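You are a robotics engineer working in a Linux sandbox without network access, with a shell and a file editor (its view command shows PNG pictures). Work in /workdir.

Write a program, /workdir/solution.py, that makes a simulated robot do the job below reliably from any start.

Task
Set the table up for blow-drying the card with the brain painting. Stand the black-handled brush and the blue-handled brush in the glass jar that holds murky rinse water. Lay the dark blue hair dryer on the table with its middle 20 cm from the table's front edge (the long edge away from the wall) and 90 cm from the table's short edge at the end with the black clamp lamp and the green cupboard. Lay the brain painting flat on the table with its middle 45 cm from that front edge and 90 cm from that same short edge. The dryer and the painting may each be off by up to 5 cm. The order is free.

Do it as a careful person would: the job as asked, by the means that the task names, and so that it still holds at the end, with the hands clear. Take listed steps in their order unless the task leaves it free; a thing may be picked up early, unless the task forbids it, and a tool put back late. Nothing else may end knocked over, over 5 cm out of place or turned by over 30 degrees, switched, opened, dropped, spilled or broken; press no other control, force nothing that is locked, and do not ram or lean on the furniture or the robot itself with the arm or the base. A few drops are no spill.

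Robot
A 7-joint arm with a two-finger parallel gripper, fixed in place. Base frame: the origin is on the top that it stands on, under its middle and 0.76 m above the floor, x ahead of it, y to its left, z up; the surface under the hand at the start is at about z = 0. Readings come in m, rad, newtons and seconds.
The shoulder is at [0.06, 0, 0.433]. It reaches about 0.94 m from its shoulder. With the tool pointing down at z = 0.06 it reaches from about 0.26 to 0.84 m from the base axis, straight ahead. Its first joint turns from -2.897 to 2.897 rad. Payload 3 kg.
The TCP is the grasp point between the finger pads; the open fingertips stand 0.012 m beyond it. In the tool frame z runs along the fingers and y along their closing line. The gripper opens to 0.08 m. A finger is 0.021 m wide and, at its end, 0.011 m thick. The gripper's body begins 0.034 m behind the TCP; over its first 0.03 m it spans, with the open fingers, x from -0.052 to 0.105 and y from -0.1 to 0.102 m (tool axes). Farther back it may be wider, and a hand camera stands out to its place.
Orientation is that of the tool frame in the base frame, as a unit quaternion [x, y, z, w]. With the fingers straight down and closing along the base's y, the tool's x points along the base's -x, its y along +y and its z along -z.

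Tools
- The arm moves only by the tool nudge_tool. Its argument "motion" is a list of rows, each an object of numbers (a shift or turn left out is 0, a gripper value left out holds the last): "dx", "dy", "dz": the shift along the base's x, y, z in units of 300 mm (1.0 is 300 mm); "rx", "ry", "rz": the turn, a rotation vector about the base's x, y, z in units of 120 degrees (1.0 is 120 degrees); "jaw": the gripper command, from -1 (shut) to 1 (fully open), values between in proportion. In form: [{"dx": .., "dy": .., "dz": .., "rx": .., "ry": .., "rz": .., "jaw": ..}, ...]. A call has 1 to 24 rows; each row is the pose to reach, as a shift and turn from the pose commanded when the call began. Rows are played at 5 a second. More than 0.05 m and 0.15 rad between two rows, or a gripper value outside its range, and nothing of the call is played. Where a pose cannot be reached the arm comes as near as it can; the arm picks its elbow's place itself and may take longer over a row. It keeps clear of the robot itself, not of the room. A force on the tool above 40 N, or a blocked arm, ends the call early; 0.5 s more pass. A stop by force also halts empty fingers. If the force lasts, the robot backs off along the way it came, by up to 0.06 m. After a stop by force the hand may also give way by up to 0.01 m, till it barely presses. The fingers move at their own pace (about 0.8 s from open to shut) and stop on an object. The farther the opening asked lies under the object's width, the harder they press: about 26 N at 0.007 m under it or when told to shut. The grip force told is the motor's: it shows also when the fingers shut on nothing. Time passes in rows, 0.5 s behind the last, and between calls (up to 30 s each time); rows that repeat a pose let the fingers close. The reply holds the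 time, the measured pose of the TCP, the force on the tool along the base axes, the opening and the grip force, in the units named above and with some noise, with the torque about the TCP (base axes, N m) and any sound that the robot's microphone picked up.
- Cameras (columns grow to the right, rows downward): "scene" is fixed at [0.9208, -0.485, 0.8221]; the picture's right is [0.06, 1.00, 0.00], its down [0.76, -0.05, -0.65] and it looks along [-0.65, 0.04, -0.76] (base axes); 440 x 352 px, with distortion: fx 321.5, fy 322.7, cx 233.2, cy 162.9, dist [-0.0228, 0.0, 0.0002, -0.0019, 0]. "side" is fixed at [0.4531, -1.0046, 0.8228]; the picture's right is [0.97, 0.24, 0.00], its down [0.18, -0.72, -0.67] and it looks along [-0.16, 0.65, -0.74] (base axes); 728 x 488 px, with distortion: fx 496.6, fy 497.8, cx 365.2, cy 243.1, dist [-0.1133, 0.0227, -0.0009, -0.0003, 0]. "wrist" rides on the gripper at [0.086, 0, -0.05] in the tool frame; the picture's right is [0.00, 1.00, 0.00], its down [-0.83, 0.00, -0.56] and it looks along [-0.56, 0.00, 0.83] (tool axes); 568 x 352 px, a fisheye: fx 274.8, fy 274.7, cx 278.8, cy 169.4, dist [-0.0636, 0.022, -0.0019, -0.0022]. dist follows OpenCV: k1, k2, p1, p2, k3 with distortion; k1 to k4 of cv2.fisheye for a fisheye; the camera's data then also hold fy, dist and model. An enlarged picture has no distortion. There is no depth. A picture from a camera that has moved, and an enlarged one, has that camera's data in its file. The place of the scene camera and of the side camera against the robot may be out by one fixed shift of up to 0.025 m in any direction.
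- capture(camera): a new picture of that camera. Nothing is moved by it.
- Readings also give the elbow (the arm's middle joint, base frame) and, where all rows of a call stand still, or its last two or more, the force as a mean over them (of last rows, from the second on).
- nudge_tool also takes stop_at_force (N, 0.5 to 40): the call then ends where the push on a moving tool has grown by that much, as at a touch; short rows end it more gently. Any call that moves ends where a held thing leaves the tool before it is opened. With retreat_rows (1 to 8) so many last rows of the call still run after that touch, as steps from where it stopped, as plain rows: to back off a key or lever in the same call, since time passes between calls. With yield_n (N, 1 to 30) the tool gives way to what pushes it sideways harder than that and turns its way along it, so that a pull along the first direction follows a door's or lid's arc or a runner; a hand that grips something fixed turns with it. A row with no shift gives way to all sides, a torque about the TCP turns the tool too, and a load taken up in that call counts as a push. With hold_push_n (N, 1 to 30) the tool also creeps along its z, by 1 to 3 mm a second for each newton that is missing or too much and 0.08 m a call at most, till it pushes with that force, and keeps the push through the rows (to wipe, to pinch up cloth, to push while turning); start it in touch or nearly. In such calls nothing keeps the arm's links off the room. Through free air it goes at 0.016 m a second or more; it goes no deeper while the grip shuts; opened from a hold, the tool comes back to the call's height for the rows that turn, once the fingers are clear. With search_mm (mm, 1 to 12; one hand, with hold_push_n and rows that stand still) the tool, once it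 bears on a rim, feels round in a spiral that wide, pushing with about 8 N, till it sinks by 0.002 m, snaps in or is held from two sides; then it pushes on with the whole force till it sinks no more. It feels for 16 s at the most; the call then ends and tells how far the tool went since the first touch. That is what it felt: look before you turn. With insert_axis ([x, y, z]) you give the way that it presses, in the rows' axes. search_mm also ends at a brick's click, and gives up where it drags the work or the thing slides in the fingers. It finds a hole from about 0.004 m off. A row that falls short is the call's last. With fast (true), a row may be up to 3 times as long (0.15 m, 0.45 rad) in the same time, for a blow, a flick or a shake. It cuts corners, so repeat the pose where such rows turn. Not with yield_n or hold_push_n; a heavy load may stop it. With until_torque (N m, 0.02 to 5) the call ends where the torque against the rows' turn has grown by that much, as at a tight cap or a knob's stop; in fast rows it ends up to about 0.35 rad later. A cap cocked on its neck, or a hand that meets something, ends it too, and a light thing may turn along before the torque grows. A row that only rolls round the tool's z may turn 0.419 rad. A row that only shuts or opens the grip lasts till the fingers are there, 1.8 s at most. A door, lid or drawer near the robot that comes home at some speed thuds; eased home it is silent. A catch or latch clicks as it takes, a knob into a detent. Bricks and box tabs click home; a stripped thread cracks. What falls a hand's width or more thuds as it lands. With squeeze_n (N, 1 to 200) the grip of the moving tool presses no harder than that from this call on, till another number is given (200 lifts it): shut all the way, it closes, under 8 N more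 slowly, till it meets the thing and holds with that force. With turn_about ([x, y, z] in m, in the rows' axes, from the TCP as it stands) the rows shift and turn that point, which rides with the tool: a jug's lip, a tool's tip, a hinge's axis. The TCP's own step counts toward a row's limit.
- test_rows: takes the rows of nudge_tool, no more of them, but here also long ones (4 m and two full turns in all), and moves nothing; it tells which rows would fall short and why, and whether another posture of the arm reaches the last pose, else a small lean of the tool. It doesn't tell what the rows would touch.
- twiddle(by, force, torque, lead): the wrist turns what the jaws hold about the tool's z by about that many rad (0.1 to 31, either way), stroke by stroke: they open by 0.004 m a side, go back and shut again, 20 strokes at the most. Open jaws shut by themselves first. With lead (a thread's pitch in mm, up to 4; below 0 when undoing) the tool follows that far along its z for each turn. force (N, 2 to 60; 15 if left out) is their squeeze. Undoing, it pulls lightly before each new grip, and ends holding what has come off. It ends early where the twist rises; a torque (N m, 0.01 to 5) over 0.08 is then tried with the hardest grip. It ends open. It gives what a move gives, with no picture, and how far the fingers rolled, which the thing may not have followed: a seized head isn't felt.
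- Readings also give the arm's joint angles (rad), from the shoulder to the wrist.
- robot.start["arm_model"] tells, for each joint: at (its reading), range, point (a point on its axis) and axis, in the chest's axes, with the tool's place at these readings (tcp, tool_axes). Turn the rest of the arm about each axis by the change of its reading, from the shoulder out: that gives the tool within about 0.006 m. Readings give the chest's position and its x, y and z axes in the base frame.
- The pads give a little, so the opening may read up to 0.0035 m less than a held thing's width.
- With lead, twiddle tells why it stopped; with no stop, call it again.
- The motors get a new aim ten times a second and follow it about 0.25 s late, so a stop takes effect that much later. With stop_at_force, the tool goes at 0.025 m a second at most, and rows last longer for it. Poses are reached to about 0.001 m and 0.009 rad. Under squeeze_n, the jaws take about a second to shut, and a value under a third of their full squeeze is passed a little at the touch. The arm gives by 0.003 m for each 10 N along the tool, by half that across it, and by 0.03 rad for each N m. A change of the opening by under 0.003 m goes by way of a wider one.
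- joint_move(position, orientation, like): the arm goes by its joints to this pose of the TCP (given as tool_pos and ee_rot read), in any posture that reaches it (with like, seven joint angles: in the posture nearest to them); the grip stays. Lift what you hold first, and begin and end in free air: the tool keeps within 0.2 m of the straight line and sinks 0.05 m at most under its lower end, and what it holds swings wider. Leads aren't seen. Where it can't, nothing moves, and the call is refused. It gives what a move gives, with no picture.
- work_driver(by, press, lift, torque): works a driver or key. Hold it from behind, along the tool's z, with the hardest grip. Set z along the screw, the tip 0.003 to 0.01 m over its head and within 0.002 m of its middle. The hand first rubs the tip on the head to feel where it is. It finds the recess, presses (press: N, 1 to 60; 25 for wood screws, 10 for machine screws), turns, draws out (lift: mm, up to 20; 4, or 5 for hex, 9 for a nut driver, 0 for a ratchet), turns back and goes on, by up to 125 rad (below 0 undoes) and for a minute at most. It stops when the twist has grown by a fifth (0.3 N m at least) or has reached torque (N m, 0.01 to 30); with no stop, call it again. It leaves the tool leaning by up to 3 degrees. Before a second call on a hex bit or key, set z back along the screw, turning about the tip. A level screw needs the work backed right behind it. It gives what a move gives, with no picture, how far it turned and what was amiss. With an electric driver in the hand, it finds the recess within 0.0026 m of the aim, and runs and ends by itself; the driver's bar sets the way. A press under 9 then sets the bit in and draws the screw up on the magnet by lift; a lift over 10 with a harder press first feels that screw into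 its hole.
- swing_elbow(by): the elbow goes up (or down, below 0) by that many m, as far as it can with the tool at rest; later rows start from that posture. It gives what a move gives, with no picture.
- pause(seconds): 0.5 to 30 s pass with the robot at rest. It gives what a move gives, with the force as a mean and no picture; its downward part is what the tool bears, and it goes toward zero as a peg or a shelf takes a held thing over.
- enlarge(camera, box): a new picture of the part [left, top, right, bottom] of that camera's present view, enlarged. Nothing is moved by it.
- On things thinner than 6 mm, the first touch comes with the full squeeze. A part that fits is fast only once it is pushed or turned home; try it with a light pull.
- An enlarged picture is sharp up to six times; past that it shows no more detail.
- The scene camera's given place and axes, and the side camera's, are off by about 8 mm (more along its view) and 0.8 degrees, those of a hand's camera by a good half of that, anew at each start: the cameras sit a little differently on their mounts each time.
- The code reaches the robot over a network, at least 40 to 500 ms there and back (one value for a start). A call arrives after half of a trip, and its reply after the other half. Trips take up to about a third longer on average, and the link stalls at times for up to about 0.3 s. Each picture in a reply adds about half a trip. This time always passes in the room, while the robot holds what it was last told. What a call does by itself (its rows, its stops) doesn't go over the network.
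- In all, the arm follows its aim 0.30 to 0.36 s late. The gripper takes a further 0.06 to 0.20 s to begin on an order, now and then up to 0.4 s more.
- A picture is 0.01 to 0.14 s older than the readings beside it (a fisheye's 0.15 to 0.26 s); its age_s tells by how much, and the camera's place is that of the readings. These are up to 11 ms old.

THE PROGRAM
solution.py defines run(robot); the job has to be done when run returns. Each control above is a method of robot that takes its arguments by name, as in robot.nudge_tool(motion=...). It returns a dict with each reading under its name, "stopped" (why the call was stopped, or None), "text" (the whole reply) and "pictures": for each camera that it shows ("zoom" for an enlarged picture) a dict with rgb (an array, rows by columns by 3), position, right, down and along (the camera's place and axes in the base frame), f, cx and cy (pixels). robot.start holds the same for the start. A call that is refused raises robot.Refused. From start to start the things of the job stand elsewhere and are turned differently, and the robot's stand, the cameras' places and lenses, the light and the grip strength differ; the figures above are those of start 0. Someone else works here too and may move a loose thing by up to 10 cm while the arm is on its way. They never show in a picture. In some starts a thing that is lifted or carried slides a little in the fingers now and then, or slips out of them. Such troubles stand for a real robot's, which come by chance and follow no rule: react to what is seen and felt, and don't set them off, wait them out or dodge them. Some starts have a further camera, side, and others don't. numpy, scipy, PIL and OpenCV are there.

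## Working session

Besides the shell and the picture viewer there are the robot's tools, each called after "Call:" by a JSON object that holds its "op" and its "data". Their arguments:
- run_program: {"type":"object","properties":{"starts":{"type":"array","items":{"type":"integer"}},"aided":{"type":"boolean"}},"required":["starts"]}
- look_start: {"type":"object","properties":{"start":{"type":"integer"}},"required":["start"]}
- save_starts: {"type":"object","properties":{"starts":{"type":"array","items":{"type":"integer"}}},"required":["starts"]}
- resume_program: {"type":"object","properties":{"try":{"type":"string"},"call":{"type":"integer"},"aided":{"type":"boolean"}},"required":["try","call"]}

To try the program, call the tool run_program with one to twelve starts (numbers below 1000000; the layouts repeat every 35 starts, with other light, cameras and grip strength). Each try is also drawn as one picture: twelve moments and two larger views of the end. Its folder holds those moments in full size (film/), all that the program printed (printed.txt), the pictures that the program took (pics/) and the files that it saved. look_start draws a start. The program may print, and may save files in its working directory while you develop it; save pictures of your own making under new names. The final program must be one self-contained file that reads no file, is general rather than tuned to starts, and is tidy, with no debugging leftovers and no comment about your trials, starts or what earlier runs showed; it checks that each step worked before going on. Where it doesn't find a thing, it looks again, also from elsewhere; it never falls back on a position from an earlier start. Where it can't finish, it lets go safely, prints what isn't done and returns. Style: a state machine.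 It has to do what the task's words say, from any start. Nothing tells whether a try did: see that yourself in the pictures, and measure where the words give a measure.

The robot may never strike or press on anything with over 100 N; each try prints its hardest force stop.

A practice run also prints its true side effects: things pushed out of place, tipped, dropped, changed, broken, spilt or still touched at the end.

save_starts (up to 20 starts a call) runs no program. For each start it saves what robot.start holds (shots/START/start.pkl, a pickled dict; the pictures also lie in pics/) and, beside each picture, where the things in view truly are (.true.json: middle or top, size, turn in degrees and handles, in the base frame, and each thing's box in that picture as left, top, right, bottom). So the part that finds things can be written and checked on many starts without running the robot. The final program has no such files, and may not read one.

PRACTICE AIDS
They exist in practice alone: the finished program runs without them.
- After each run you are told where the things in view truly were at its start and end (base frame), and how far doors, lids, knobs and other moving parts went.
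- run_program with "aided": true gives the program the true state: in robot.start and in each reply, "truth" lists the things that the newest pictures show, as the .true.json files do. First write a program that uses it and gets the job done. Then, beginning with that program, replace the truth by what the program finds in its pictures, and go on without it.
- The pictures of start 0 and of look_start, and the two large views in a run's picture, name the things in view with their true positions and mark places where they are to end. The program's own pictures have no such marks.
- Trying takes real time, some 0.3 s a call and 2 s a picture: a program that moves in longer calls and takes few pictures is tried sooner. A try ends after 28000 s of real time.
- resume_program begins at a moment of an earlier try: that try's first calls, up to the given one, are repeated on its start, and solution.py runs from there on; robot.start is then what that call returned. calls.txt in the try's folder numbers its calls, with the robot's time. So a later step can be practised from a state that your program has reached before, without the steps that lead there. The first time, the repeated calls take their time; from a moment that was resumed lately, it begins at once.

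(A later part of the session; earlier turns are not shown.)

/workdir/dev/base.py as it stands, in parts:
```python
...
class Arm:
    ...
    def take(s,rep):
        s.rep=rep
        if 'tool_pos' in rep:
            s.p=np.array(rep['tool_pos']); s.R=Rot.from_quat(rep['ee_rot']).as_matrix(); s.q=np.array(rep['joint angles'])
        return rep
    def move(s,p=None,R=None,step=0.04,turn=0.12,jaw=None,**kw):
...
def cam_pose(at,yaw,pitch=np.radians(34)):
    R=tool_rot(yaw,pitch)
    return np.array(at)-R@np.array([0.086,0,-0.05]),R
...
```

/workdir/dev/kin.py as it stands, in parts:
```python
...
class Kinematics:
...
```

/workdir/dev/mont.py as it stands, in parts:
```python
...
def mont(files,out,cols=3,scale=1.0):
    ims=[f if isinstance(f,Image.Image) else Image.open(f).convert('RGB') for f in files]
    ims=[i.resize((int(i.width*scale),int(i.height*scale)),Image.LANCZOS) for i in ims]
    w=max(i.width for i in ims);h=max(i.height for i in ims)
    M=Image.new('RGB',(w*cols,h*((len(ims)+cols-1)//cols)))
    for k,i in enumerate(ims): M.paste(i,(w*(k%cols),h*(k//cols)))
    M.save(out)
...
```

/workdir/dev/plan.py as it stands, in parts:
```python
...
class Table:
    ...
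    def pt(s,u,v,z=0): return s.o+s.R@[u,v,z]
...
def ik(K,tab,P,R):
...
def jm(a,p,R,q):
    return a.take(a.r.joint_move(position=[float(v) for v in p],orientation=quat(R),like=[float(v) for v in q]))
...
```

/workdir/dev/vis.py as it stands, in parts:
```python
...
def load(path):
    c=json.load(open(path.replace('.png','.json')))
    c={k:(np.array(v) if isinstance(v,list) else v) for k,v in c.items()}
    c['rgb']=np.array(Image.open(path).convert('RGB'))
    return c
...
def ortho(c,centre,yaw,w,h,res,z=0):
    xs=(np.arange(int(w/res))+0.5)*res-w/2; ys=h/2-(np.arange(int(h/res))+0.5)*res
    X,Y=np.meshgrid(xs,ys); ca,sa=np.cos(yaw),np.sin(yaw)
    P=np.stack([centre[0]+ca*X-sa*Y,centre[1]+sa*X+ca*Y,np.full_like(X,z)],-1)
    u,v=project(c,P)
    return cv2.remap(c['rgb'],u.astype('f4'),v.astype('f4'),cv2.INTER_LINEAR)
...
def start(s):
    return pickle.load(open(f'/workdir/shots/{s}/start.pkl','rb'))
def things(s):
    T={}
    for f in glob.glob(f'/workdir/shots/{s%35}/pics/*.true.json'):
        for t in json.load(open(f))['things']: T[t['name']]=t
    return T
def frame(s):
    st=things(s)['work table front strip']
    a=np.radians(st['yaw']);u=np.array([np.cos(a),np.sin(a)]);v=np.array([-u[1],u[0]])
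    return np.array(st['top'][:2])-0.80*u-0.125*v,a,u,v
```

```bash
cd /workdir; cat dev/plan.py; cat solution.py; cat dump.py
```

```text
from base import *; from kin import *
import itertools
def box_points(lo,hi,step=0.012):
    ax=[np.linspace(a,b,max(2,int(np.ceil((b-a)/step))+1)) for a,b in zip(lo,hi)]
    P=np.stack(np.meshgrid(*ax,indexing='ij'),-1).reshape(-1,3)
    return P[(np.isclose(P,lo)|np.isclose(P,hi)).any(1)]
BODY=np.vstack([box_points((-.02,-.103,-.06),(.02,.103,-.034),0.015),box_points((-.028,-.1,-.12),(.028,.1,-.075),0.03),
   box_points((-.054,-.03,-.083),(-.03,.03,-.047),0.02),box_points((.08,-.014,-.08),(.11,.014,-.052),0.03),box_points((-.045,-.045,-.23),(.045,.045,-.12),0.045)])
def fingers(op):
    f=np.vstack([box_points((-.009,0,-.006),(.009,.013,.012),0.02),box_points((-.0105,.012,-.034),(.0105,.025,-.02),0.03)])+[0,op/2,0]
    return np.vstack([f,f*[1,-1,1]])
BX=np.array([-.117,-.08,-.05,-.03,-.01,.01,.03,.08,.105,.117]); BR=np.array([.022,.0245,.027,.031,.037,.042,.044,.046,.044,.03])
def dryer_dist(L):
    # L: points in dryer frame, origin on barrel axis
    x=np.clip(L[...,0],BX[0],BX[-1]); r=np.hypot(L[...,1],L[...,2])-np.interp(x,BX,BR); e=np.abs(L[...,0]-x)
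    d=np.where(e>0,np.hypot(e,np.maximum(r,0)),r)
    a=np.array([.044,-.03,-.004]); b=np.array([.064,-.145,-.03])
    t=np.clip((L-a)@(b-a)/((b-a)@(b-a)),0,1)
    return np.minimum(d,np.linalg.norm(L-a-t[...,None]*(b-a),axis=-1)-0.02)
def rz(a): return Rot.from_euler('z',a).as_matrix()
class Table:
    def __init__(s,rep):
        st=T(rep,'work table front strip'); s.yaw=np.radians(st['yaw']); s.R=rz(s.yaw)
        s.o=np.array(st['top'])-s.R@[0.8,0.125,0]
    def pt(s,u,v,z=0): return s.o+s.R@[u,v,z]
    def loc(s,P): return (P-s.o)@s.R
def arm_points(K,q):
    at,R,pts,axes=K.forward(q)
    chain=np.stack([pts[:,1],pts[:,3],pts[:,5],pts[:,6],at-0.1*R[:,:,2]],1)
    t=np.linspace(0,1,6)[1:,None]
    return np.concatenate([chain[:,i,None]*(1-t)+chain[:,i+1,None]*t for i in range(4)],1)
def lamp_clear(tab,P):
    L=tab.loc(P); out=[]
    for lo,hi in [((.2,.645,.4),(.57,1,.62)),((.885,.735,.42),(1.4,1,.7))]:
        out.append(np.linalg.norm(np.maximum(np.maximum(lo-L,L-hi),0),axis=-1))
    return np.min(out,0).min(-1)-0.08
def ik(K,tab,P,R):
    best=np.zeros((len(P),7)); cost=np.full(len(P),np.inf)
    for sw in [0,0.7,-0.7]:
        q,ok=K.solve(P,R,K.seeds(P,R,sw),margin=0.08)
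        room=np.minimum(q-K.low,K.high-q)
        c=0.3*np.abs(q[:,2])+2*np.maximum(0.3-room,0).sum(1)+2*np.maximum(0.8-q[:,3],0)
        c=np.where(ok&(lamp_clear(tab,arm_points(K,q))>0.03),c,np.inf)
        b=c<cost; best[b]=q[b]; cost[b]=c[b]
    return best,cost
def dryer_frame(d):
    y=np.radians(d['yaw']); R=rz(y)
    return np.array(d['centre'][:2]+[0.0445])+R@[0,0.071,0],R
def dryer_grasps(K,tab,o,Rd):
    C=[]
    for side,pitch,roll in itertools.product([0,1],[-8,0,8,15],range(-35,36,5)):
        R=Rd@rz(np.pi*side)@Rot.from_euler('x',np.radians(roll)).as_matrix()@tool_rot(0,np.radians(pitch if side else -pitch))
        C.append([side,pitch,roll,o+Rd@[-0.033,0,0],R])
    P=np.array([c[3] for c in C]); R=np.array([c[4] for c in C])
    W=P[:,None]+BODY@R.transpose(0,2,1)
    back=0.001-dryer_dist((W-o)@Rd).min(1)
    P=P-back[:,None]*R[:,:,2]
    for c,p in zip(C,P): c[3]=p
    W=P[:,None]+BODY@R.transpose(0,2,1); F=P[:,None]+fingers(0.08)@R.transpose(0,2,1)
    low=np.minimum(W[...,2].min(1),F[...,2].min(1))
    q,cost=ik(K,tab,P,R)
    cost=cost+np.array([abs(c[2])/20-c[1]/60 for c in C])+np.where((back<0.007)&(low>0.003),0,np.inf)
    return [(cost[i],C[i],q[i],back[i],low[i]) for i in np.argsort(cost) if np.isfinite(cost[i])]
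def quat(R): return [float(v) for v in Rot.from_matrix(R).as_quat()]
def jm(a,p,R,q):
    return a.take(a.r.joint_move(position=[float(v) for v in p],orientation=quat(R),like=[float(v) for v in q]))
def wrap(a): return (a+np.pi)%(2*np.pi)-np.pi
def jar_dist(P,j,top=0.105,rad=0.04):
    r=np.linalg.norm(P[...,:2]-j[:2],axis=-1)-rad; h=P[...,2]-top
    return np.where((r>0)&(h>0),np.hypot(r,h),np.maximum(r,h))
def seg_dist(P,a,b):
    t=np.clip((P-a)@(b-a)/((b-a)@(b-a)),0,1)
    return np.linalg.norm(P-a-t[...,None]*(b-a),axis=-1)
def brush_grasps(K,tab,c,yaw,L,o,Rd,jar):
    b=np.array([np.cos(yaw),np.sin(yaw),0]); C=[]
    for side,al,roll,e in itertools.product([0,1],[20,10,0],[0,-12,12],[0.035,0.05,0.022]):
        R=Rot.from_rotvec(b*np.radians(roll)).as_matrix()@(tool_rot(yaw+np.pi,np.radians(al)) if side==0 else tool_rot(yaw,np.radians(-al)))
        low=(fingers(0.03)@R.T)[:,2].min()
        g=c-b*(L/2-e); g[2]=0.004
        k=(0.001-low-0.004)/R[2,2]
        C.append([side,al,roll,e,g+k*R[:,2],R])
    P=np.array([c[4] for c in C]); R=np.array([c[5] for c in C])
    W=P[:,None]+np.vstack([BODY,fingers(0.03)])@R.transpose(0,2,1)
    clear=np.minimum(dryer_dist((W-o)@Rd),jar_dist(W,jar)).min(1)
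    low=W[:,:len(BODY),2].min(1)
    q,cost=ik(K,tab,P,R)
    cost=cost+np.array([abs(c[2])/12-c[1]/30+abs(c[3]-0.035)*20 for c in C])+np.where((clear>0.008)&(low>0.008),0,np.inf)+0.1*np.abs(q[:,6]+0.785)
    return [(cost[i],C[i],q[i],clear[i],low[i]) for i in np.argsort(cost) if np.isfinite(cost[i])]
def insertions(K,tab,tip_t,b_t,jar,others):
    C=[]
    n_t=np.array([0,0,1.])-b_t*b_t[2]; n_t/=np.linalg.norm(n_t)
    A=np.stack([b_t,n_t,np.cross(b_t,n_t)],1)
    for phi in np.radians(np.arange(0,360,15)):
        for lean in np.radians([15]):
            e=np.array([np.cos(phi),np.sin(phi),0])
            d=-Z*np.cos(lean)-e*np.sin(lean); n=-e*np.cos(lean)+Z*np.sin(lean)*1
            n=n-d*(n@d); n/=np.linalg.norm(n)
            R=np.stack([d,n,np.cross(d,n)],1)@A.T
            C.append([phi,lean,jar*[1,1,0]-0.012*e+Z*0.018-R@tip_t,R,jar*[1,1,0]+Z*0.125-R@tip_t])
    P=np.array([c[2] for c in C]); R=np.array([c[3] for c in C])
    W=P[:,None]+np.vstack([BODY,fingers(0.03)])@R.transpose(0,2,1)
    clear=jar_dist(W,jar).min(1)
    for a,b in others: clear=np.minimum(clear,seg_dist(W,a,b).min(1)-0.004)
    q,cost=ik(K,tab,P,R); q2,cost2=ik(K,tab,np.array([c[4] for c in C]),R)
    cost=cost+cost2+np.where(clear>0.008,0,np.inf)
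    return [(cost[i],C[i],q2[i],clear[i]) for i in np.argsort(cost) if np.isfinite(cost[i])]
import sys; sys.path.insert(0,'/workdir/dev')
from plan import *
def run(robot):
    np.set_printoptions(precision=3,suppress=True,linewidth=150)
    a=Arm(robot); K=Kinematics(robot.start); tab=Table(robot.start)
    W={t['name']:t for t in robot.start['truth']}
    log=open('log.txt','w')
    def P(*x): print(*x,file=log,flush=True)
    def show(tag,name):
        z=robot.capture(camera='side')
        W.update({t['name']:t for t in z['truth']})
        t=T(z,name)
        if t: P('  ',tag,'c_tool',(np.array(t['centre'])-a.p)@a.R,'yaw',t['yaw'],'tilt',t['tilt'],t['foot_top_z'],'open',a.rep['opening'])
    a.move(tab.pt(0.7,0.3,0.35))
    others=[]
    for name,L in [('round brush',0.168),('flat brush',0.192)]:
        show('start',name)
        o,Rd=dryer_frame(W['hair dryer']); jar=np.array(W['rinse water jar']['centre'])
        c=np.array(W[name]['centre']); yaw=np.radians(W[name]['yaw']); b=np.array([np.cos(yaw),np.sin(yaw),0])
        G=brush_grasps(K,tab,c,yaw,L,o,Rd,jar)
        if not G: P('no grasp',name); continue
        cost,(side,al,roll,e,p,R),q,clear,low=G[0]
        P(name,side,al,roll,e,q,clear,low)
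        r=jm(a,p+Z*0.22,R,q)
        a.move(p+Z*0.04,R,jaw=-0.25); 
        show('pre',name)
        if np.linalg.norm(np.array(W[name]['centre'])-c)>0.005: P('MOVED',c,W[name]); 
        a.move(p+Z*0.02,R)
        r=a.move(p-Z*0.002,R,step=0.004,stop_at_force=3); P(brief(r),p)
        if r['stopped']: a.move(a.p+Z*0.0007)
        r=a.grip(-1); P(brief(r))
        tip_t=(c+b*L/2-a.p)@a.R; b_t=b@a.R; tip_t[1]=0; b_t[1]=0; b_t/=np.linalg.norm(b_t)
        show('grip',name)
        a.move(a.p+Z*0.05,step=0.015); show('up',name); robot.capture(camera='wrist')
        a.move(a.p+Z*0.2); show('up',name)
        jar=np.array(W['rinse water jar']['centre'])
        I=insertions(K,tab,tip_t,b_t,jar,others)
        P([int(np.degrees(wrap(i[1][0]-tab.yaw))) for i in I])
        if not I: continue
        cost,(phi,lean,p1,R,p0),q,clear=I[0]
        P('ins',np.degrees(wrap(phi-tab.yaw)),q,clear)
        r=jm(a,p0+Z*0.03,R,q); P(brief(r),a.q)
        show('over',name); robot.capture(camera='wrist')
        a.move(p0,R)
        r=a.move(p1,R,step=0.008,stop_at_force=3); P(brief(r),a.q)
        show('in',name); zoom_at(robot,'side',jar+Z*0.08,0.15)
        a.grip(-0.25)
        a.move(a.p-0.06*a.R[:,2]+Z*0.02,step=0.015); a.move(a.p+Z*0.12)
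        show('out',name); P(W[name],W['rinse water jar']); zoom_at(robot,'side',jar+Z*0.08,0.15)
        e=np.array([np.cos(phi),np.sin(phi),0]); j=jar*[1,1,0]
        others.append((j-0.033*e,j-0.033*e+L*(0.53*e+0.85*Z)))
import pickle,json,glob,numpy as np
for s in range(35):
    d=pickle.load(open(f'shots/{s}/start.pkl','rb'))
    T={}
    for f in glob.glob(f'shots/{s}/pics/*.true.json'):
        for t in json.load(open(f))['things']: T[t['name']]=t
    o=[]
    st=T['work table front strip']
    a=np.radians(st['yaw']);u=np.array([np.cos(a),np.sin(a)]);v=np.array([-u[1],u[0]])
    org=np.array(st['top'][:2])-0.76*u-0.14*v
    for n in ['brain painting','flat brush','round brush','hair dryer','rinse water jar']:
        t=T.get(n)
        if t is None: o.append('none');continue
        c=np.array(t['centre'][:2])-org
        o.append('%s %.2f %.2f %4d'%(n[:2],c@u,c@v,((t.get('yaw',0)-st['yaw'])+180)%360-180))
    print(s,len(d['pictures']),st['top'][:2],st['yaw'],' | '.join(o), T['hair dryer']['centre'][2])
```

View /workdir/start0/pics/000_side.png

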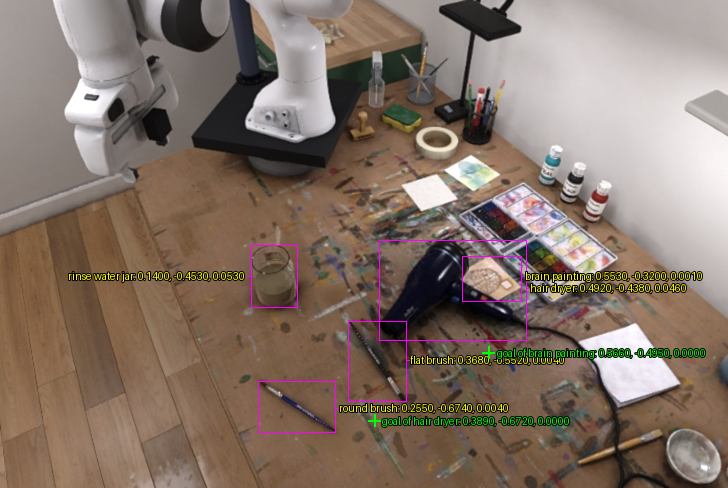

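View /workdir/start0/pics/000_scene.png

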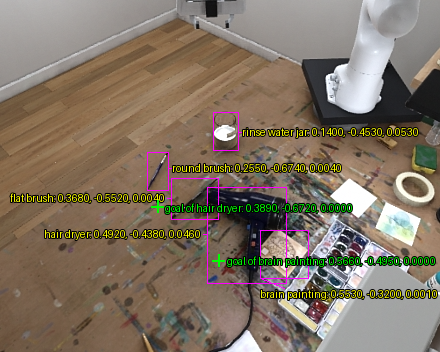

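```bash
cd /workdir; cat dev/mont.py; ls runs/003_start0 runs/003_start0/pics | head -60; python3 -c "
import sys; sys.path.insert(0,'dev')
import vis,numpy as np
np.set_printoptions(precision=3,suppress=True)
for s in range(40):
    st=vis.start(s); o,a,u,v=vis.frame(s)
    out=[]
    for n,c in st['pictures'].items():
        p=np.array(c['position']); d=p[:2]-o
        al=np.array(c['along'])
        out.append('%s %s f%d uvz %.2f %.2f %.2f look %d/%d'%(n,c['rgb'].shape[:2],c['f'],d@u,d@v,p[2],np.degrees(np.arctan2(al[:2]@v,al[:2]@u)),np.degrees(np.arcsin(-al[2]))))
    if s<14 or s in(16,19,21,26,35,36): print(s,int(np.degrees(a)),' | '.join(out))
"
```

```text
import sys
from PIL import Image
def mont(files,out,cols=3,scale=1.0):
    ims=[f if isinstance(f,Image.Image) else Image.open(f).convert('RGB') for f in files]
    ims=[i.resize((int(i.width*scale),int(i.height*scale)),Image.LANCZOS) for i in ims]
    w=max(i.width for i in ims);h=max(i.height for i in ims)
    M=Image.new('RGB',(w*cols,h*((len(ims)+cols-1)//cols)))
    for k,i in enumerate(ims): M.paste(i,(w*(k%cols),h*(k//cols)))
    M.save(out)
if __name__=='__main__':
    mont(sys.argv[4:],sys.argv[1],int(sys.argv[2]),float(sys.argv[3]))
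runs/003_start0:
calls.txt
film
film.png
pics
printed.txt
solution.py

runs/003_start0/pics:
000_scene.json
000_scene.png
000_side.json
000_side.png
000_wrist.json
000_wrist.png
003_wrist.json
003_wrist.png
005_zoom.json
005_zoom.png
006_zoom.json
006_zoom.png
008_wrist.json
008_wrist.png
009_zoom.json
009_zoom.png
010_zoom.json
010_zoom.png
013_wrist.json
013_wrist.png
014_zoom.json
014_zoom.png
015_zoom.json
015_zoom.png
016_zoom.json
016_zoom.png
017_zoom.json
017_zoom.png
0 -45 scene (352, 440) f321 uvz 1.14 0.71 0.82 look -138/49 | wrist (352, 568) f274 uvz 0.41 -0.02 0.39 look 45/55 | side (488, 728) f496 uvz 1.18 0.01 0.82 look 149/47
1 -45 scene (352, 440) f365 uvz 1.23 0.33 0.86 look 178/48 | wrist (352, 568) f274 uvz 0.56 0.46 0.48 look 45/55 | side (488, 728) f509 uvz 0.35 -0.25 0.86 look 67/47
2 45 scene (352, 440) f427 uvz 0.11 -0.18 0.89 look 39/49 | wrist (352, 568) f274 uvz 0.68 0.57 0.37 look -44/55 | side (488, 728) f397 uvz 1.34 0.29 0.89 look 176/49
3 -45 scene (352, 440) f321 uvz 1.23 0.66 0.86 look -147/49 | wrist (352, 568) f274 uvz 0.49 0.13 0.40 look 44/55 | side (488, 728) f572 uvz 1.34 -0.14 0.65 look 143/31
4 -45 scene (352, 440) f362 uvz 1.41 0.34 0.75 look 174/38 | wrist (352, 568) f274 uvz 0.62 0.31 0.47 look 45/55 | side (488, 728) f582 uvz 0.62 -0.43 0.75 look 95/39
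5 -45 scene (352, 440) f341 uvz 1.43 0.46 0.71 look -173/38 | wrist (352, 568) f274 uvz 0.56 0.24 0.37 look 45/55 | side (488, 728) f519 uvz 0.71 -0.46 0.69 look 102/35
6 -45 scene (352, 440) f416 uvz 1.07 -0.35 0.63 look 118/37 | wrist (352, 568) f274 uvz 0.60 0.20 0.41 look 44/55 | side (488, 728) f435 uvz 1.25 0.35 0.89 look -175/54
7 -45 scene (352, 440) f377 uvz 0.37 -0.44 0.69 look 75/34 | wrist (352, 568) f274 uvz 0.56 0.45 0.41 look 45/55 | side (488, 728) f497 uvz 1.47 0.01 0.69 look 156/34
8 -45 scene (352, 440) f391 uvz 1.06 -0.11 0.90 look 138/54 | wrist (352, 568) f274 uvz 0.56 0.46 0.40 look 45/55 | side (488, 728) f464 uvz 0.22 -0.12 0.90 look 46/51
9 -45 scene (352, 440) f408 uvz 1.38 0.21 0.84 look 168/43 | wrist (352, 568) f274 uvz 0.43 -0.10 0.41 look 44/55 | side (488, 728) f592 uvz 1.90 0.61 1.35 look -165/43
10 -45 scene (352, 440) f373 uvz 1.37 0.35 0.71 look 179/37 | wrist (352, 568) f274 uvz 0.55 0.42 0.43 look 45/55 | side (488, 728) f565 uvz 0.62 -0.24 0.94 look 98/57
11 -45 scene (352, 440) f360 uvz 0.77 0.81 0.96 look -107/59 | wrist (352, 568) f274 uvz 0.62 0.19 0.42 look 44/55 | side (488, 728) f592 uvz 1.23 -0.26 1.16 look 134/50
12 -45 scene (352, 440) f284 uvz 1.15 0.45 0.94 look -165/55 | wrist (352, 568) f274 uvz 0.51 0.43 0.40 look 45/55 | side (488, 728) f531 uvz 0.69 -0.33 0.80 look 104/42
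13 -45 scene (352, 440) f361 uvz 0.41 -0.36 0.76 look 81/39 | wrist (352, 568) f274 uvz 0.56 0.45 0.44 look 44/55 | side (488, 728) f473 uvz 1.28 0.19 0.76 look 161/41
16 45 scene (352, 440) f488 uvz -0.11 -0.28 1.10 look 39/46 | wrist (352, 568) f274 uvz 0.71 0.14 0.42 look -45/55 | side (488, 728) f409 uvz 1.14 0.77 0.88 look -133/48
19 45 scene (352, 440) f410 uvz -0.06 -0.15 0.69 look 30/34 | wrist (352, 568) f274 uvz 0.78 0.39 0.46 look -45/55 | side (488, 728) f592 uvz 0.85 -0.80 0.87 look 103/33
21 45 scene (352, 440) f349 uvz 1.32 0.61 0.70 look -159/39 | wrist (352, 568) f274 uvz 0.68 0.70 0.42 look -44/55 | side (488, 728) f592 uvz 1.87 0.34 1.29 look 179/42
26 45 scene (352, 440) f359 uvz 1.36 0.50 0.92 look -162/58 | wrist (352, 568) f274 uvz 0.67 0.31 0.46 look -45/55 | side (488, 728) f512 uvz 0.73 -0.27 0.92 look 92/56
35 -45 scene (352, 440) f488 uvz 1.61 0.12 0.91 look 163/37 | wrist (352, 568) f274 uvz 0.48 0.22 0.39 look 45/55 | side (488, 728) f551 uvz 1.01 -0.26 0.72 look 122/41
36 -45 scene (352, 440) f335 uvz 1.29 0.56 0.74 look -162/41 | wrist (352, 568) f274 uvz 0.60 0.56 0.40 look 45/55 | side (488, 728) f558 uvz 0.00 -0.18 0.67 look 36/32
```

```bash
cd /workdir; python3 -c "
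import sys; sys.path.insert(0,'dev')
import vis,numpy as np
np.set_printoptions(precision=2,suppress=True)
for s in range(40):
    st=vis.start(s); o,a,u,v=vis.frame(s)
    out=[]
    for n in ['scene','side']:
        c=st['pictures'][n]
        p=np.array(c['position']); al=np.array(c['along']); h=p-al*p[2]/al[2]; d=h[:2]-o
        out.append('%s %.2f %.2f'%(n,d@u,d@v))
    d=np.array(st['tool_pos'][:2])-o
    T=vis.things(s)
    def loc(n):
        c=np.array(T[n]['centre'][:2])-o; return '%.2f %.2f'%(c@u,c@v)
    print(s,int(np.degrees(a)),' | '.join(out),'| tcp %.2f %.2f %.2f'%(d@u,d@v,st['tool_pos'][2]),'| jar',loc('rinse water jar'),'dryer',loc('hair dryer'), T['work table front strip']['top'][2])
print([ (n,t.get('centre',t.get('top'))) for n,t in vis.things(0).items()])
"
```

```text
0 -45 scene 0.62 0.24 | side 0.54 0.39 | tcp 0.47 0.04 0.34 | jar 0.57 0.18 dryer 0.81 0.44 0.0
1 -45 scene 0.45 0.35 | side 0.64 0.47 | tcp 0.62 0.52 0.43 | jar 0.49 0.08 dryer 0.83 0.46 0.0
2 45 scene 0.70 0.31 | side 0.57 0.34 | tcp 0.74 0.50 0.32 | jar 0.41 0.06 dryer 0.76 0.41 0.0
3 -45 scene 0.62 0.27 | side 0.51 0.47 | tcp 0.55 0.19 0.35 | jar 0.53 0.06 dryer 0.97 0.36 0.0
4 -45 scene 0.48 0.43 | side 0.53 0.47 | tcp 0.68 0.37 0.42 | jar 0.44 0.24 dryer 0.91 0.45 0.0
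5 -45 scene 0.53 0.36 | side 0.50 0.49 | tcp 0.62 0.30 0.32 | jar 0.40 0.15 dryer 0.92 0.45 0.0
6 -45 scene 0.66 0.38 | side 0.60 0.29 | tcp 0.66 0.26 0.36 | jar 0.66 0.11 dryer 0.93 0.45 0.0
7 -45 scene 0.63 0.53 | side 0.55 0.42 | tcp 0.62 0.51 0.37 | jar 0.46 0.10 dryer 1.06 0.28 0.0
8 -45 scene 0.58 0.32 | side 0.71 0.39 | tcp 0.62 0.52 0.35 | jar 0.48 0.06 dryer 0.90 0.35 0.0
9 -45 scene 0.50 0.38 | side 0.54 0.26 | tcp 0.49 -0.04 0.36 | jar 0.59 0.09 dryer 0.91 0.48 0.0
10 -45 scene 0.43 0.36 | side 0.53 0.35 | tcp 0.61 0.48 0.38 | jar 0.45 0.21 dryer 0.87 0.48 0.0
11 -45 scene 0.60 0.27 | side 0.54 0.43 | tcp 0.68 0.25 0.37 | jar 0.46 0.16 dryer 0.83 0.47 0.0
12 -45 scene 0.53 0.29 | side 0.47 0.51 | tcp 0.57 0.50 0.36 | jar 0.41 0.16 dryer 0.87 0.44 0.0
13 -45 scene 0.55 0.54 | side 0.46 0.47 | tcp 0.62 0.51 0.39 | jar 0.42 0.12 dryer 0.84 0.46 0.0
14 -45 scene 0.67 0.25 | side 0.65 0.44 | tcp 0.57 0.32 0.42 | jar 0.61 0.19 dryer 0.95 0.44 0.0
15 -45 scene 0.69 0.30 | side 0.60 0.42 | tcp 0.52 0.15 0.32 | jar 0.67 0.05 dryer 0.95 0.42 0.0
16 45 scene 0.69 0.38 | side 0.60 0.20 | tcp 0.77 0.08 0.38 | jar 0.38 0.09 dryer 0.96 0.30 0.0
17 -45 scene 0.61 0.37 | side 0.65 0.53 | tcp 0.72 0.76 0.39 | jar 0.49 0.10 dryer 1.07 0.31 0.0
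18 -45 scene 0.87 0.49 | side 0.59 0.54 | tcp 0.70 0.79 0.35 | jar 0.52 0.20 dryer 0.92 0.44 0.0
19 45 scene 0.80 0.35 | side 0.54 0.46 | tcp 0.84 0.33 0.41 | jar 0.41 0.06 dryer 0.99 0.41 0.0
20 -45 scene 0.67 0.38 | side 0.63 0.53 | tcp 0.69 0.80 0.38 | jar 0.52 0.17 dryer 1.10 0.26 0.0
21 45 scene 0.51 0.31 | side 0.45 0.34 | tcp 0.74 0.64 0.37 | jar 0.60 0.07 dryer 0.71 0.45 0.0
22 -45 scene 0.57 0.38 | side 0.78 0.44 | tcp 0.57 0.05 0.37 | jar 0.67 0.16 dryer 0.95 0.48 0.0
23 -45 scene 0.61 0.42 | side 0.59 0.28 | tcp 0.52 0.29 0.36 | jar 0.60 0.08 dryer 0.97 0.48 0.0
24 -45 scene 0.63 0.55 | side 0.48 0.57 | tcp 0.60 0.41 0.41 | jar 0.62 0.20 dryer 0.95 0.48 0.0
25 -45 scene 0.64 0.18 | side 0.64 0.33 | tcp 0.50 0.04 0.36 | jar 0.62 0.06 dryer 0.91 0.42 0.0
26 45 scene 0.83 0.33 | side 0.69 0.34 | tcp 0.73 0.25 0.41 | jar 0.57 0.16 dryer 1.10 0.27 0.0
27 -45 scene 0.65 0.29 | side 0.59 0.45 | tcp 0.59 0.37 0.41 | jar 0.60 0.07 dryer 0.95 0.49 0.0
28 -45 scene 0.50 0.53 | side 0.46 0.38 | tcp 0.76 0.69 0.40 | jar 0.45 0.09 dryer 0.92 0.45 0.0
29 -45 scene 0.73 0.39 | side 0.52 0.36 | tcp 0.41 0.08 0.41 | jar 0.58 0.17 dryer 0.91 0.47 0.0
30 -45 scene 0.61 0.23 | side 0.65 0.38 | tcp 0.59 0.49 0.36 | jar 0.68 0.09 dryer 0.94 0.42 0.0
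31 -45 scene 0.57 0.45 | side 0.54 0.36 | tcp 0.74 0.71 0.35 | jar 0.44 0.21 dryer 0.96 0.44 0.0
32 -45 scene 0.54 0.42 | side 0.56 0.24 | tcp 0.52 0.12 0.36 | jar 0.53 0.04 dryer 0.93 0.36 0.0
33 -45 scene 0.63 0.53 | side 0.62 0.22 | tcp 0.70 0.79 0.40 | jar 0.48 0.10 dryer 0.88 0.41 0.0
34 -45 scene 0.50 0.33 | side 0.52 0.55 | tcp 0.61 0.43 0.39 | jar 0.40 0.18 dryer 0.99 0.49 0.0
35 -45 scene 0.46 0.45 | side 0.58 0.42 | tcp 0.54 0.28 0.34 | jar 0.57 0.18 dryer 0.81 0.44 0.0
36 -45 scene 0.49 0.31 | side 0.85 0.46 | tcp 0.66 0.63 0.35 | jar 0.49 0.08 dryer 0.83 0.46 0.0
37 45 scene 0.56 0.16 | side 0.71 0.29 | tcp 0.83 0.13 0.37 | jar 0.41 0.06 dryer 0.76 0.41 0.0
38 -45 scene 0.53 0.38 | side 0.67 0.49 | tcp 0.64 0.66 0.40 | jar 0.53 0.06 dryer 0.97 0.36 0.0
39 -45 scene 0.66 0.56 | side 0.57 0.49 | tcp 0.63 0.38 0.32 | jar 0.44 0.24 dryer 0.91 0.45 0.0
[('flat brush', [0.368, -0.552, 0.004]), ('rinse water jar', [0.14, -0.453, 0.053]), ('round brush', [0.255, -0.674, 0.004]), ('hair dryer', [0.492, -0.438, 0.046]), ('work table front strip', [0.265, -0.654, 0.0]), ('brain painting', [0.553, -0.32, 0.001]), ('paint-stained table middle', [0.438, -0.368, 0.0])]
```

```bash
cd /workdir; mkdir -p tmp; python3 -c "
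import sys; sys.path.insert(0,'dev')
import vis,numpy as np,mont
from PIL import Image
ims=[]
for s in [0,2,7,11,20,21]:
    st=vis.start(s); o,a,u,v=vis.frame(s)
    for n in ['scene','wrist']:
        c=st['pictures'][n]
        ims.append(Image.fromarray(vis.ortho(c,o+0.6*u+0.4*v,a,2.4,2.0,0.006)))
mont.mont(ims,'tmp/a.png',4)
"
```

```text
(no output)
```

View /workdir/tmp/a.png

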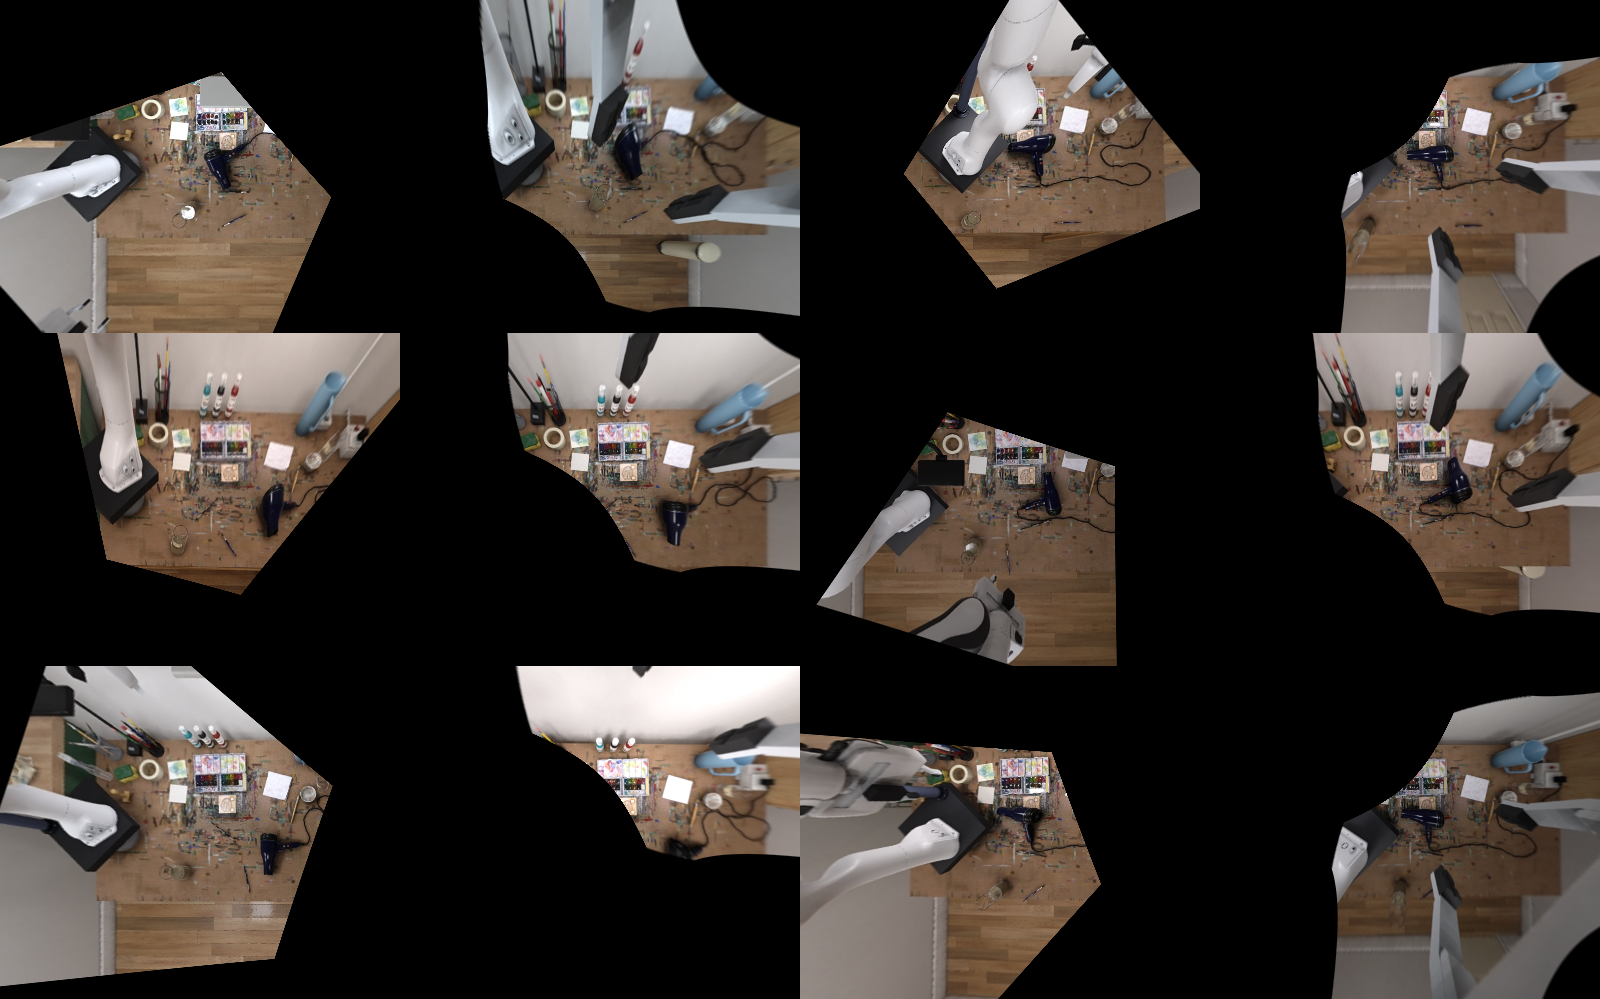

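```bash
cd /workdir; cat > solution.py <<'EOF'
import sys; sys.path.insert(0,'/workdir/dev')
from plan import *
import pickle
def run(robot):
    np.set_printoptions(precision=2,suppress=True,linewidth=150)
    a=Arm(robot); K=Kinematics(robot.start); tab=Table(robot.start)
    data=[]
    def shot(tag,box=None):
        a.take(robot.pause(seconds=0.5))
        z=robot.capture(camera='wrist') if box is None else robot.enlarge(camera='wrist',box=box)
        pic=list(z['pictures'].values())[0]
        data.append(dict(tag=tag,pic=pic,p=a.p,R=a.R,opening=a.rep['opening'],truth=z['truth']))
    def go(at,yaws):
        C=[cam_pose(at,tab.yaw+np.radians(y)) for y in yaws]
        P=np.array([c[0] for c in C]);R=np.array([c[1] for c in C])
        q,cost=ik(K,tab,P,R); cost=cost+0.3*np.arange(len(C))
        i=np.argmin(cost)
        if not np.isfinite(cost[i]): print('no pose',at); return False
        try: r=jm(a,P[i],R[i],q[i])
        except robot.Refused as e: print('refused',tab.loc(at),e); return False
        if r['stopped'] or i: print(tab.loc(at),yaws[i],r['stopped'])
        return True
    L=tab.loc(a.p)
    if L[1]>0.3: a.move(tab.pt(L[0],0.3,L[2]))
    B=lambda x,y,z: tab.R@[x,y,z]
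    for k,(at,yaws) in enumerate([(B(.5,-.1,.45),[0,20]),(B(.55,-.28,.40),[90,110]),(B(.3,-.36,.45),[135,120]),(B(.12,-.46,.40),[90,70]),(B(-.02,-.38,.45),[0,20]),
        (tab.pt(.55,.15,.36),[0,30,60,90]),(tab.pt(.9,.2,.36),[90,120,150]),(tab.pt(.85,.42,.36),[180,150,120])]):
        if go(at,yaws):
            shot('V%d'%k)
            if k>=5: shot('Z%d'%k,[130,20,430,290])
    pickle.dump(dict(start=robot.start,shots=data),open('survey.pkl','wb'))
EOF
```

```text
(no output)
```

Call:
{"op": "run_program", "data": {"starts": [0,2,3], "aided": true}}

```text
start 0: the program ran to its end; ended at 41 s after 30 calls; force stops 0; side effects: none; picture: runs/008_start0/film.png
truly, at the start (base frame, m): flat brush middle [0.368, -0.552, 0.004], turned -45.0 degrees; rinse water jar middle [0.14, -0.453, 0.053], turned -116.0 degrees; round brush middle [0.255, -0.674, 0.004], turned 161.0 degrees; hair dryer middle [0.492, -0.438, 0.046], turned 66.0 degrees; work table front strip top [0.265, -0.654, 0.0], turned -45.0 degrees; brain painting middle [0.553, -0.32, 0.001]; paint-stained table middle top [0.438, -0.368, 0.0], turned -45.0 degrees
truly, at the end (base frame, m): flat brush middle [0.368, -0.552, 0.004], turned -45.0 degrees; rinse water jar middle [0.14, -0.453, 0.053], turned -116.0 degrees; round brush middle [0.255, -0.674, 0.004], turned 161.0 degrees; hair dryer middle [0.492, -0.438, 0.046], turned 66.0 degrees; work table front strip top [0.265, -0.654, 0.0], turned -45.0 degrees; brain painting middle [0.553, -0.32, 0.001]; dryer speed switch middle [0.526, -0.393, 0.045], slid to -0.0 (shut 0.0, open 0.016); cool shot button middle [0.493, -0.404, 0.031], slid to -0.0 (shut 0.0, open 0.004); dryer heat switch middle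 [0.545, -0.397, 0.041], slid to 0.016 (shut 0.0, open 0.016); dryer filter lid middle [0.472, -0.306, 0.047], turned to -0.0 degrees (shut 0.0, open 110.0); yellow ochre paint pan middle [0.659, -0.262, 0.008], turned -43.0 degrees; olive green paint pan middle [0.641, -0.245, 0.008], turned -43.0 degrees; sepia paint pan middle [0.677, -0.279, 0.008], turned -43.0 degrees; paint box with a sponge middle [0.668, -0.265, 0.009], turned -43.0 degrees; viridian paint pan middle [0.623, -0.228, 0.008], turned -43.0 degrees; white paint pan middle [0.695, -0.295, 0.008], turned -43.0 degrees
truly, parts that move: cool shot button slides from 0 (shut) to 4 (open) mm: -0 at the start, -0 to -0 on the way, -0 at the end; dryer filter lid turns from 0 (shut) to 110 (open) degrees: -0 at the start, -0 to -0 on the way, -0 at the end; dryer speed switch slides from 0 (shut) to 16 (open) mm: -0 at the start, -0 to -0 on the way, -0 at the end; dryer heat switch slides from 0 (shut) to 16 (open) mm: 16 at the start, 16 to 16 on the way, 16 at the end; black lamp head turns from -25 (shut) to 40 (open) degrees: -0 at the start, -0 to -0 on the way, -0 at the end

start 2: the program ran to its end; ended at 32 s after 28 calls; force stops 0; side effects: none; picture: runs/008_start2/film.png
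truly, at the start (base frame, m): flat brush middle [0.41, 0.226, 0.004], turned 45.0 degrees; rinse water jar middle [0.285, -0.196, 0.053], turned 21.0 degrees; round brush middle [0.709, 0.219, 0.004], turned -135.0 degrees; hair dryer middle [0.281, 0.302, 0.046], turned 48.0 degrees; work table front strip top [0.513, 0.124, 0.0], turned 45.0 degrees; brain painting middle [0.179, 0.412, 0.001]; paint-stained table middle top [0.226, 0.297, 0.0], turned 45.0 degrees; dryer filter lid middle [0.303, 0.433, 0.047], turned to -0.0 degrees (shut 0.0, open 110.0); cool shot button middle [0.293, 0.334, 0.031], slid to -0.0 (shut 0.0, open 0.004); black lamp head middle [-0.102, 0.301, 0.422], turned to -0.0 degrees (shut -25.0, open 40.0); viridian paint pan middle [0.086, 0.482, 0.008], turned 47.0 degrees; lamp black paint pan middle [0.053, 0.447, 0.008], turned 47.0 degrees; olive green paint pan middle [0.103, 0.5, 0.008], turned 47.0 degrees; burnt sienna paint pan middle [0.037, 0.429, 0.008], turned 47.0 degrees; yellow ochre paint pan middle [0.12, 0.518, 0.008], turned 47.0 degrees; sap green paint pan middle [0.02, 0.411, 0.008], turned 47.0 degrees
truly, at the end (base frame, m): flat brush middle [0.41, 0.226, 0.004], turned 45.0 degrees; rinse water jar middle [0.285, -0.196, 0.053], turned 21.0 degrees; round brush middle [0.709, 0.219, 0.004], turned -135.0 degrees; hair dryer middle [0.281, 0.302, 0.046], turned 48.0 degrees; work table front strip top [0.513, 0.124, 0.0], turned 45.0 degrees; brain painting middle [0.179, 0.412, 0.001]; paint-stained table middle top [0.226, 0.297, 0.0], turned 45.0 degrees; dryer speed switch middle [0.327, 0.334, 0.045], slid to -0.0 (shut 0.0, open 0.016); dryer heat switch middle [0.345, 0.324, 0.041], slid to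 0.016 (shut 0.0, open 0.016); cool shot button middle [0.293, 0.334, 0.031], slid to -0.0 (shut 0.0, open 0.004); dryer filter lid middle [0.303, 0.433, 0.047], turned to -0.0 degrees (shut 0.0, open 110.0); yellow ochre paint pan middle [0.12, 0.518, 0.008], turned 47.0 degrees; olive green paint pan middle [0.103, 0.5, 0.008], turned 47.0 degrees; sepia paint pan middle [0.137, 0.536, 0.008], turned 47.0 degrees; paint box with a sponge middle [0.124, 0.526, 0.009], turned 47.0 degrees; viridian paint pan middle [0.086, 0.482, 0.008], turned 47.0 degrees
truly, parts that move: dryer filter lid turns from 0 (shut) to 110 (open) degrees: -0 at the start, -0 to -0 on the way, -0 at the end; cool shot button slides from 0 (shut) to 4 (open) mm: -0 at the start, -0 to -0 on the way, -0 at the end; black lamp head turns from -25 (shut) to 40 (open) degrees: -0 at the start, -0 to -0 on the way, -0 at the end; dryer heat switch slides from 0 (shut) to 16 (open) mm: 16 at the start, 16 to 16 on the way, 16 at the end; dryer speed switch slides from 0 (shut) to 16 (open) mm: -0 at the start, -0 to -0 on the way, -0 at the end
no pose [ 0.47 -0.04  0.45]

start 3: the program ran to its end; ended at 40 s after 30 calls; force stops 0; side effects: none; picture: runs/008_start3/film.png
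truly, at the start (base frame, m): flat brush middle [0.343, -0.337, 0.004], turned 119.0 degrees; rinse water jar middle [0.027, -0.511, 0.053], turned -161.0 degrees; round brush middle [0.248, -0.673, 0.004], turned 106.0 degrees; hair dryer middle [0.553, -0.605, 0.046], turned -130.0 degrees; work table front strip top [0.265, -0.654, 0.0], turned -45.0 degrees; brain painting middle [0.553, -0.32, 0.001]; paint-stained table middle top [0.439, -0.368, 0.0], turned -45.0 degrees
truly, at the end (base frame, m): flat brush middle [0.343, -0.337, 0.004], turned 119.0 degrees; rinse water jar middle [0.027, -0.511, 0.053], turned -161.0 degrees; round brush middle [0.248, -0.673, 0.004], turned 106.0 degrees; hair dryer middle [0.553, -0.605, 0.046], turned -130.0 degrees; work table front strip top [0.265, -0.654, 0.0], turned -45.0 degrees; brain painting middle [0.553, -0.32, 0.001]; paint-stained table middle top [0.439, -0.368, 0.0], turned -45.0 degrees; dryer heat switch middle [0.49, -0.629, 0.041], slid to 0.016 (shut 0.0, open 0.016); dryer speed switch middle [0.508, -0.638, 0.045], slid to -0.0 (shut 0.0, open 0.016); cool shot button middle [0.542, -0.638, 0.031], slid to -0.0 (shut 0.0, open 0.004); dryer filter lid middle [0.534, -0.737, 0.047], turned to -0.0 degrees (shut 0.0, open 110.0); yellow ochre paint pan middle [0.659, -0.261, 0.008], turned -43.0 degrees; olive green paint pan middle [0.641, -0.244, 0.008], turned -43.0 degrees; sepia paint pan middle [0.677, -0.278, 0.008], turned -43.0 degrees; paint box with a sponge middle [0.668, -0.265, 0.009], turned -43.0 degrees; viridian paint pan middle [0.623, -0.228, 0.008], turned -43.0 degrees
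truly, parts that move: dryer heat switch slides from 0 (shut) to 16 (open) mm: 16 at the start, 16 to 16 on the way, 16 at the end; dryer speed switch slides from 0 (shut) to 16 (open) mm: -0 at the start, -0 to -0 on the way, -0 at the end; black lamp head turns from -25 (shut) to 40 (open) degrees: -0 at the start, -0 to -0 on the way, -0 at the end; cool shot button slides from 0 (shut) to 4 (open) mm: -0 at the start, -0 to -0 on the way, -0 at the end; dryer filter lid turns from 0 (shut) to 110 (open) degrees: -0 at the start, -0 to -0 on the way, -0 at the end
```

```bash
cd /workdir; python3 -c "
import sys,pickle; sys.path.insert(0,'dev')
import vis,numpy as np,mont
from PIL import Image
d=pickle.load(open('runs/008_start0/survey.pkl','rb'))
mont.mont([Image.fromarray(s['pic']['rgb']) for s in d['shots'] if s['tag'][0]=='V']+[Image.fromarray(d['shots'][-1]['pic']['rgb']).resize((352,352))],'tmp/a.png',3)
for s in d['shots']: print(s['tag'],s['pic']['rgb'].shape,s['pic']['f'],s['pic']['cx'],s['pic']['cy'],np.round(np.array(s['pic']['along'])@s['R'],3),np.round((np.array(s['pic']['position'])-s['p'])@s['R'],4))
"
```

```text
V0 (352, 568, 3) 274.8 278.8 169.4 [-0.561  0.     0.828] [ 0.0861 -0.0009 -0.0494]
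V1 (352, 568, 3) 274.8 278.8 169.4 [-0.562 -0.     0.827] [ 0.0868  0.0005 -0.0492]
V2 (352, 568, 3) 274.8 278.8 169.4 [-0.563  0.002  0.827] [ 0.0861  0.0011 -0.0497]
V3 (352, 568, 3) 274.8 278.8 169.4 [-0.563  0.001  0.827] [ 0.0865  0.0006 -0.0494]
V4 (352, 568, 3) 274.8 278.8 169.4 [-0.561 -0.001  0.828] [ 0.0864 -0.0008 -0.0496]
V5 (352, 568, 3) 274.8 278.8 169.4 [-0.561  0.     0.828] [ 0.0862 -0.001  -0.0496]
Z5 (568, 568, 3) 392.1 280.8 317.5 [-0.561  0.     0.828] [ 0.0862 -0.001  -0.0495]
V6 (352, 568, 3) 274.8 278.8 169.4 [-0.561  0.001  0.828] [ 0.0866  0.0006 -0.0495]
Z6 (568, 568, 3) 392.1 280.8 317.5 [-0.561  0.001  0.828] [ 0.0866  0.0006 -0.0494]
V7 (352, 568, 3) 274.8 278.8 169.4 [-0.563  0.001  0.826] [ 0.0854  0.0009 -0.05  ]
Z7 (568, 568, 3) 392.1 280.8 317.5 [-0.563  0.001  0.826] [ 0.0854  0.0009 -0.05  ]
```

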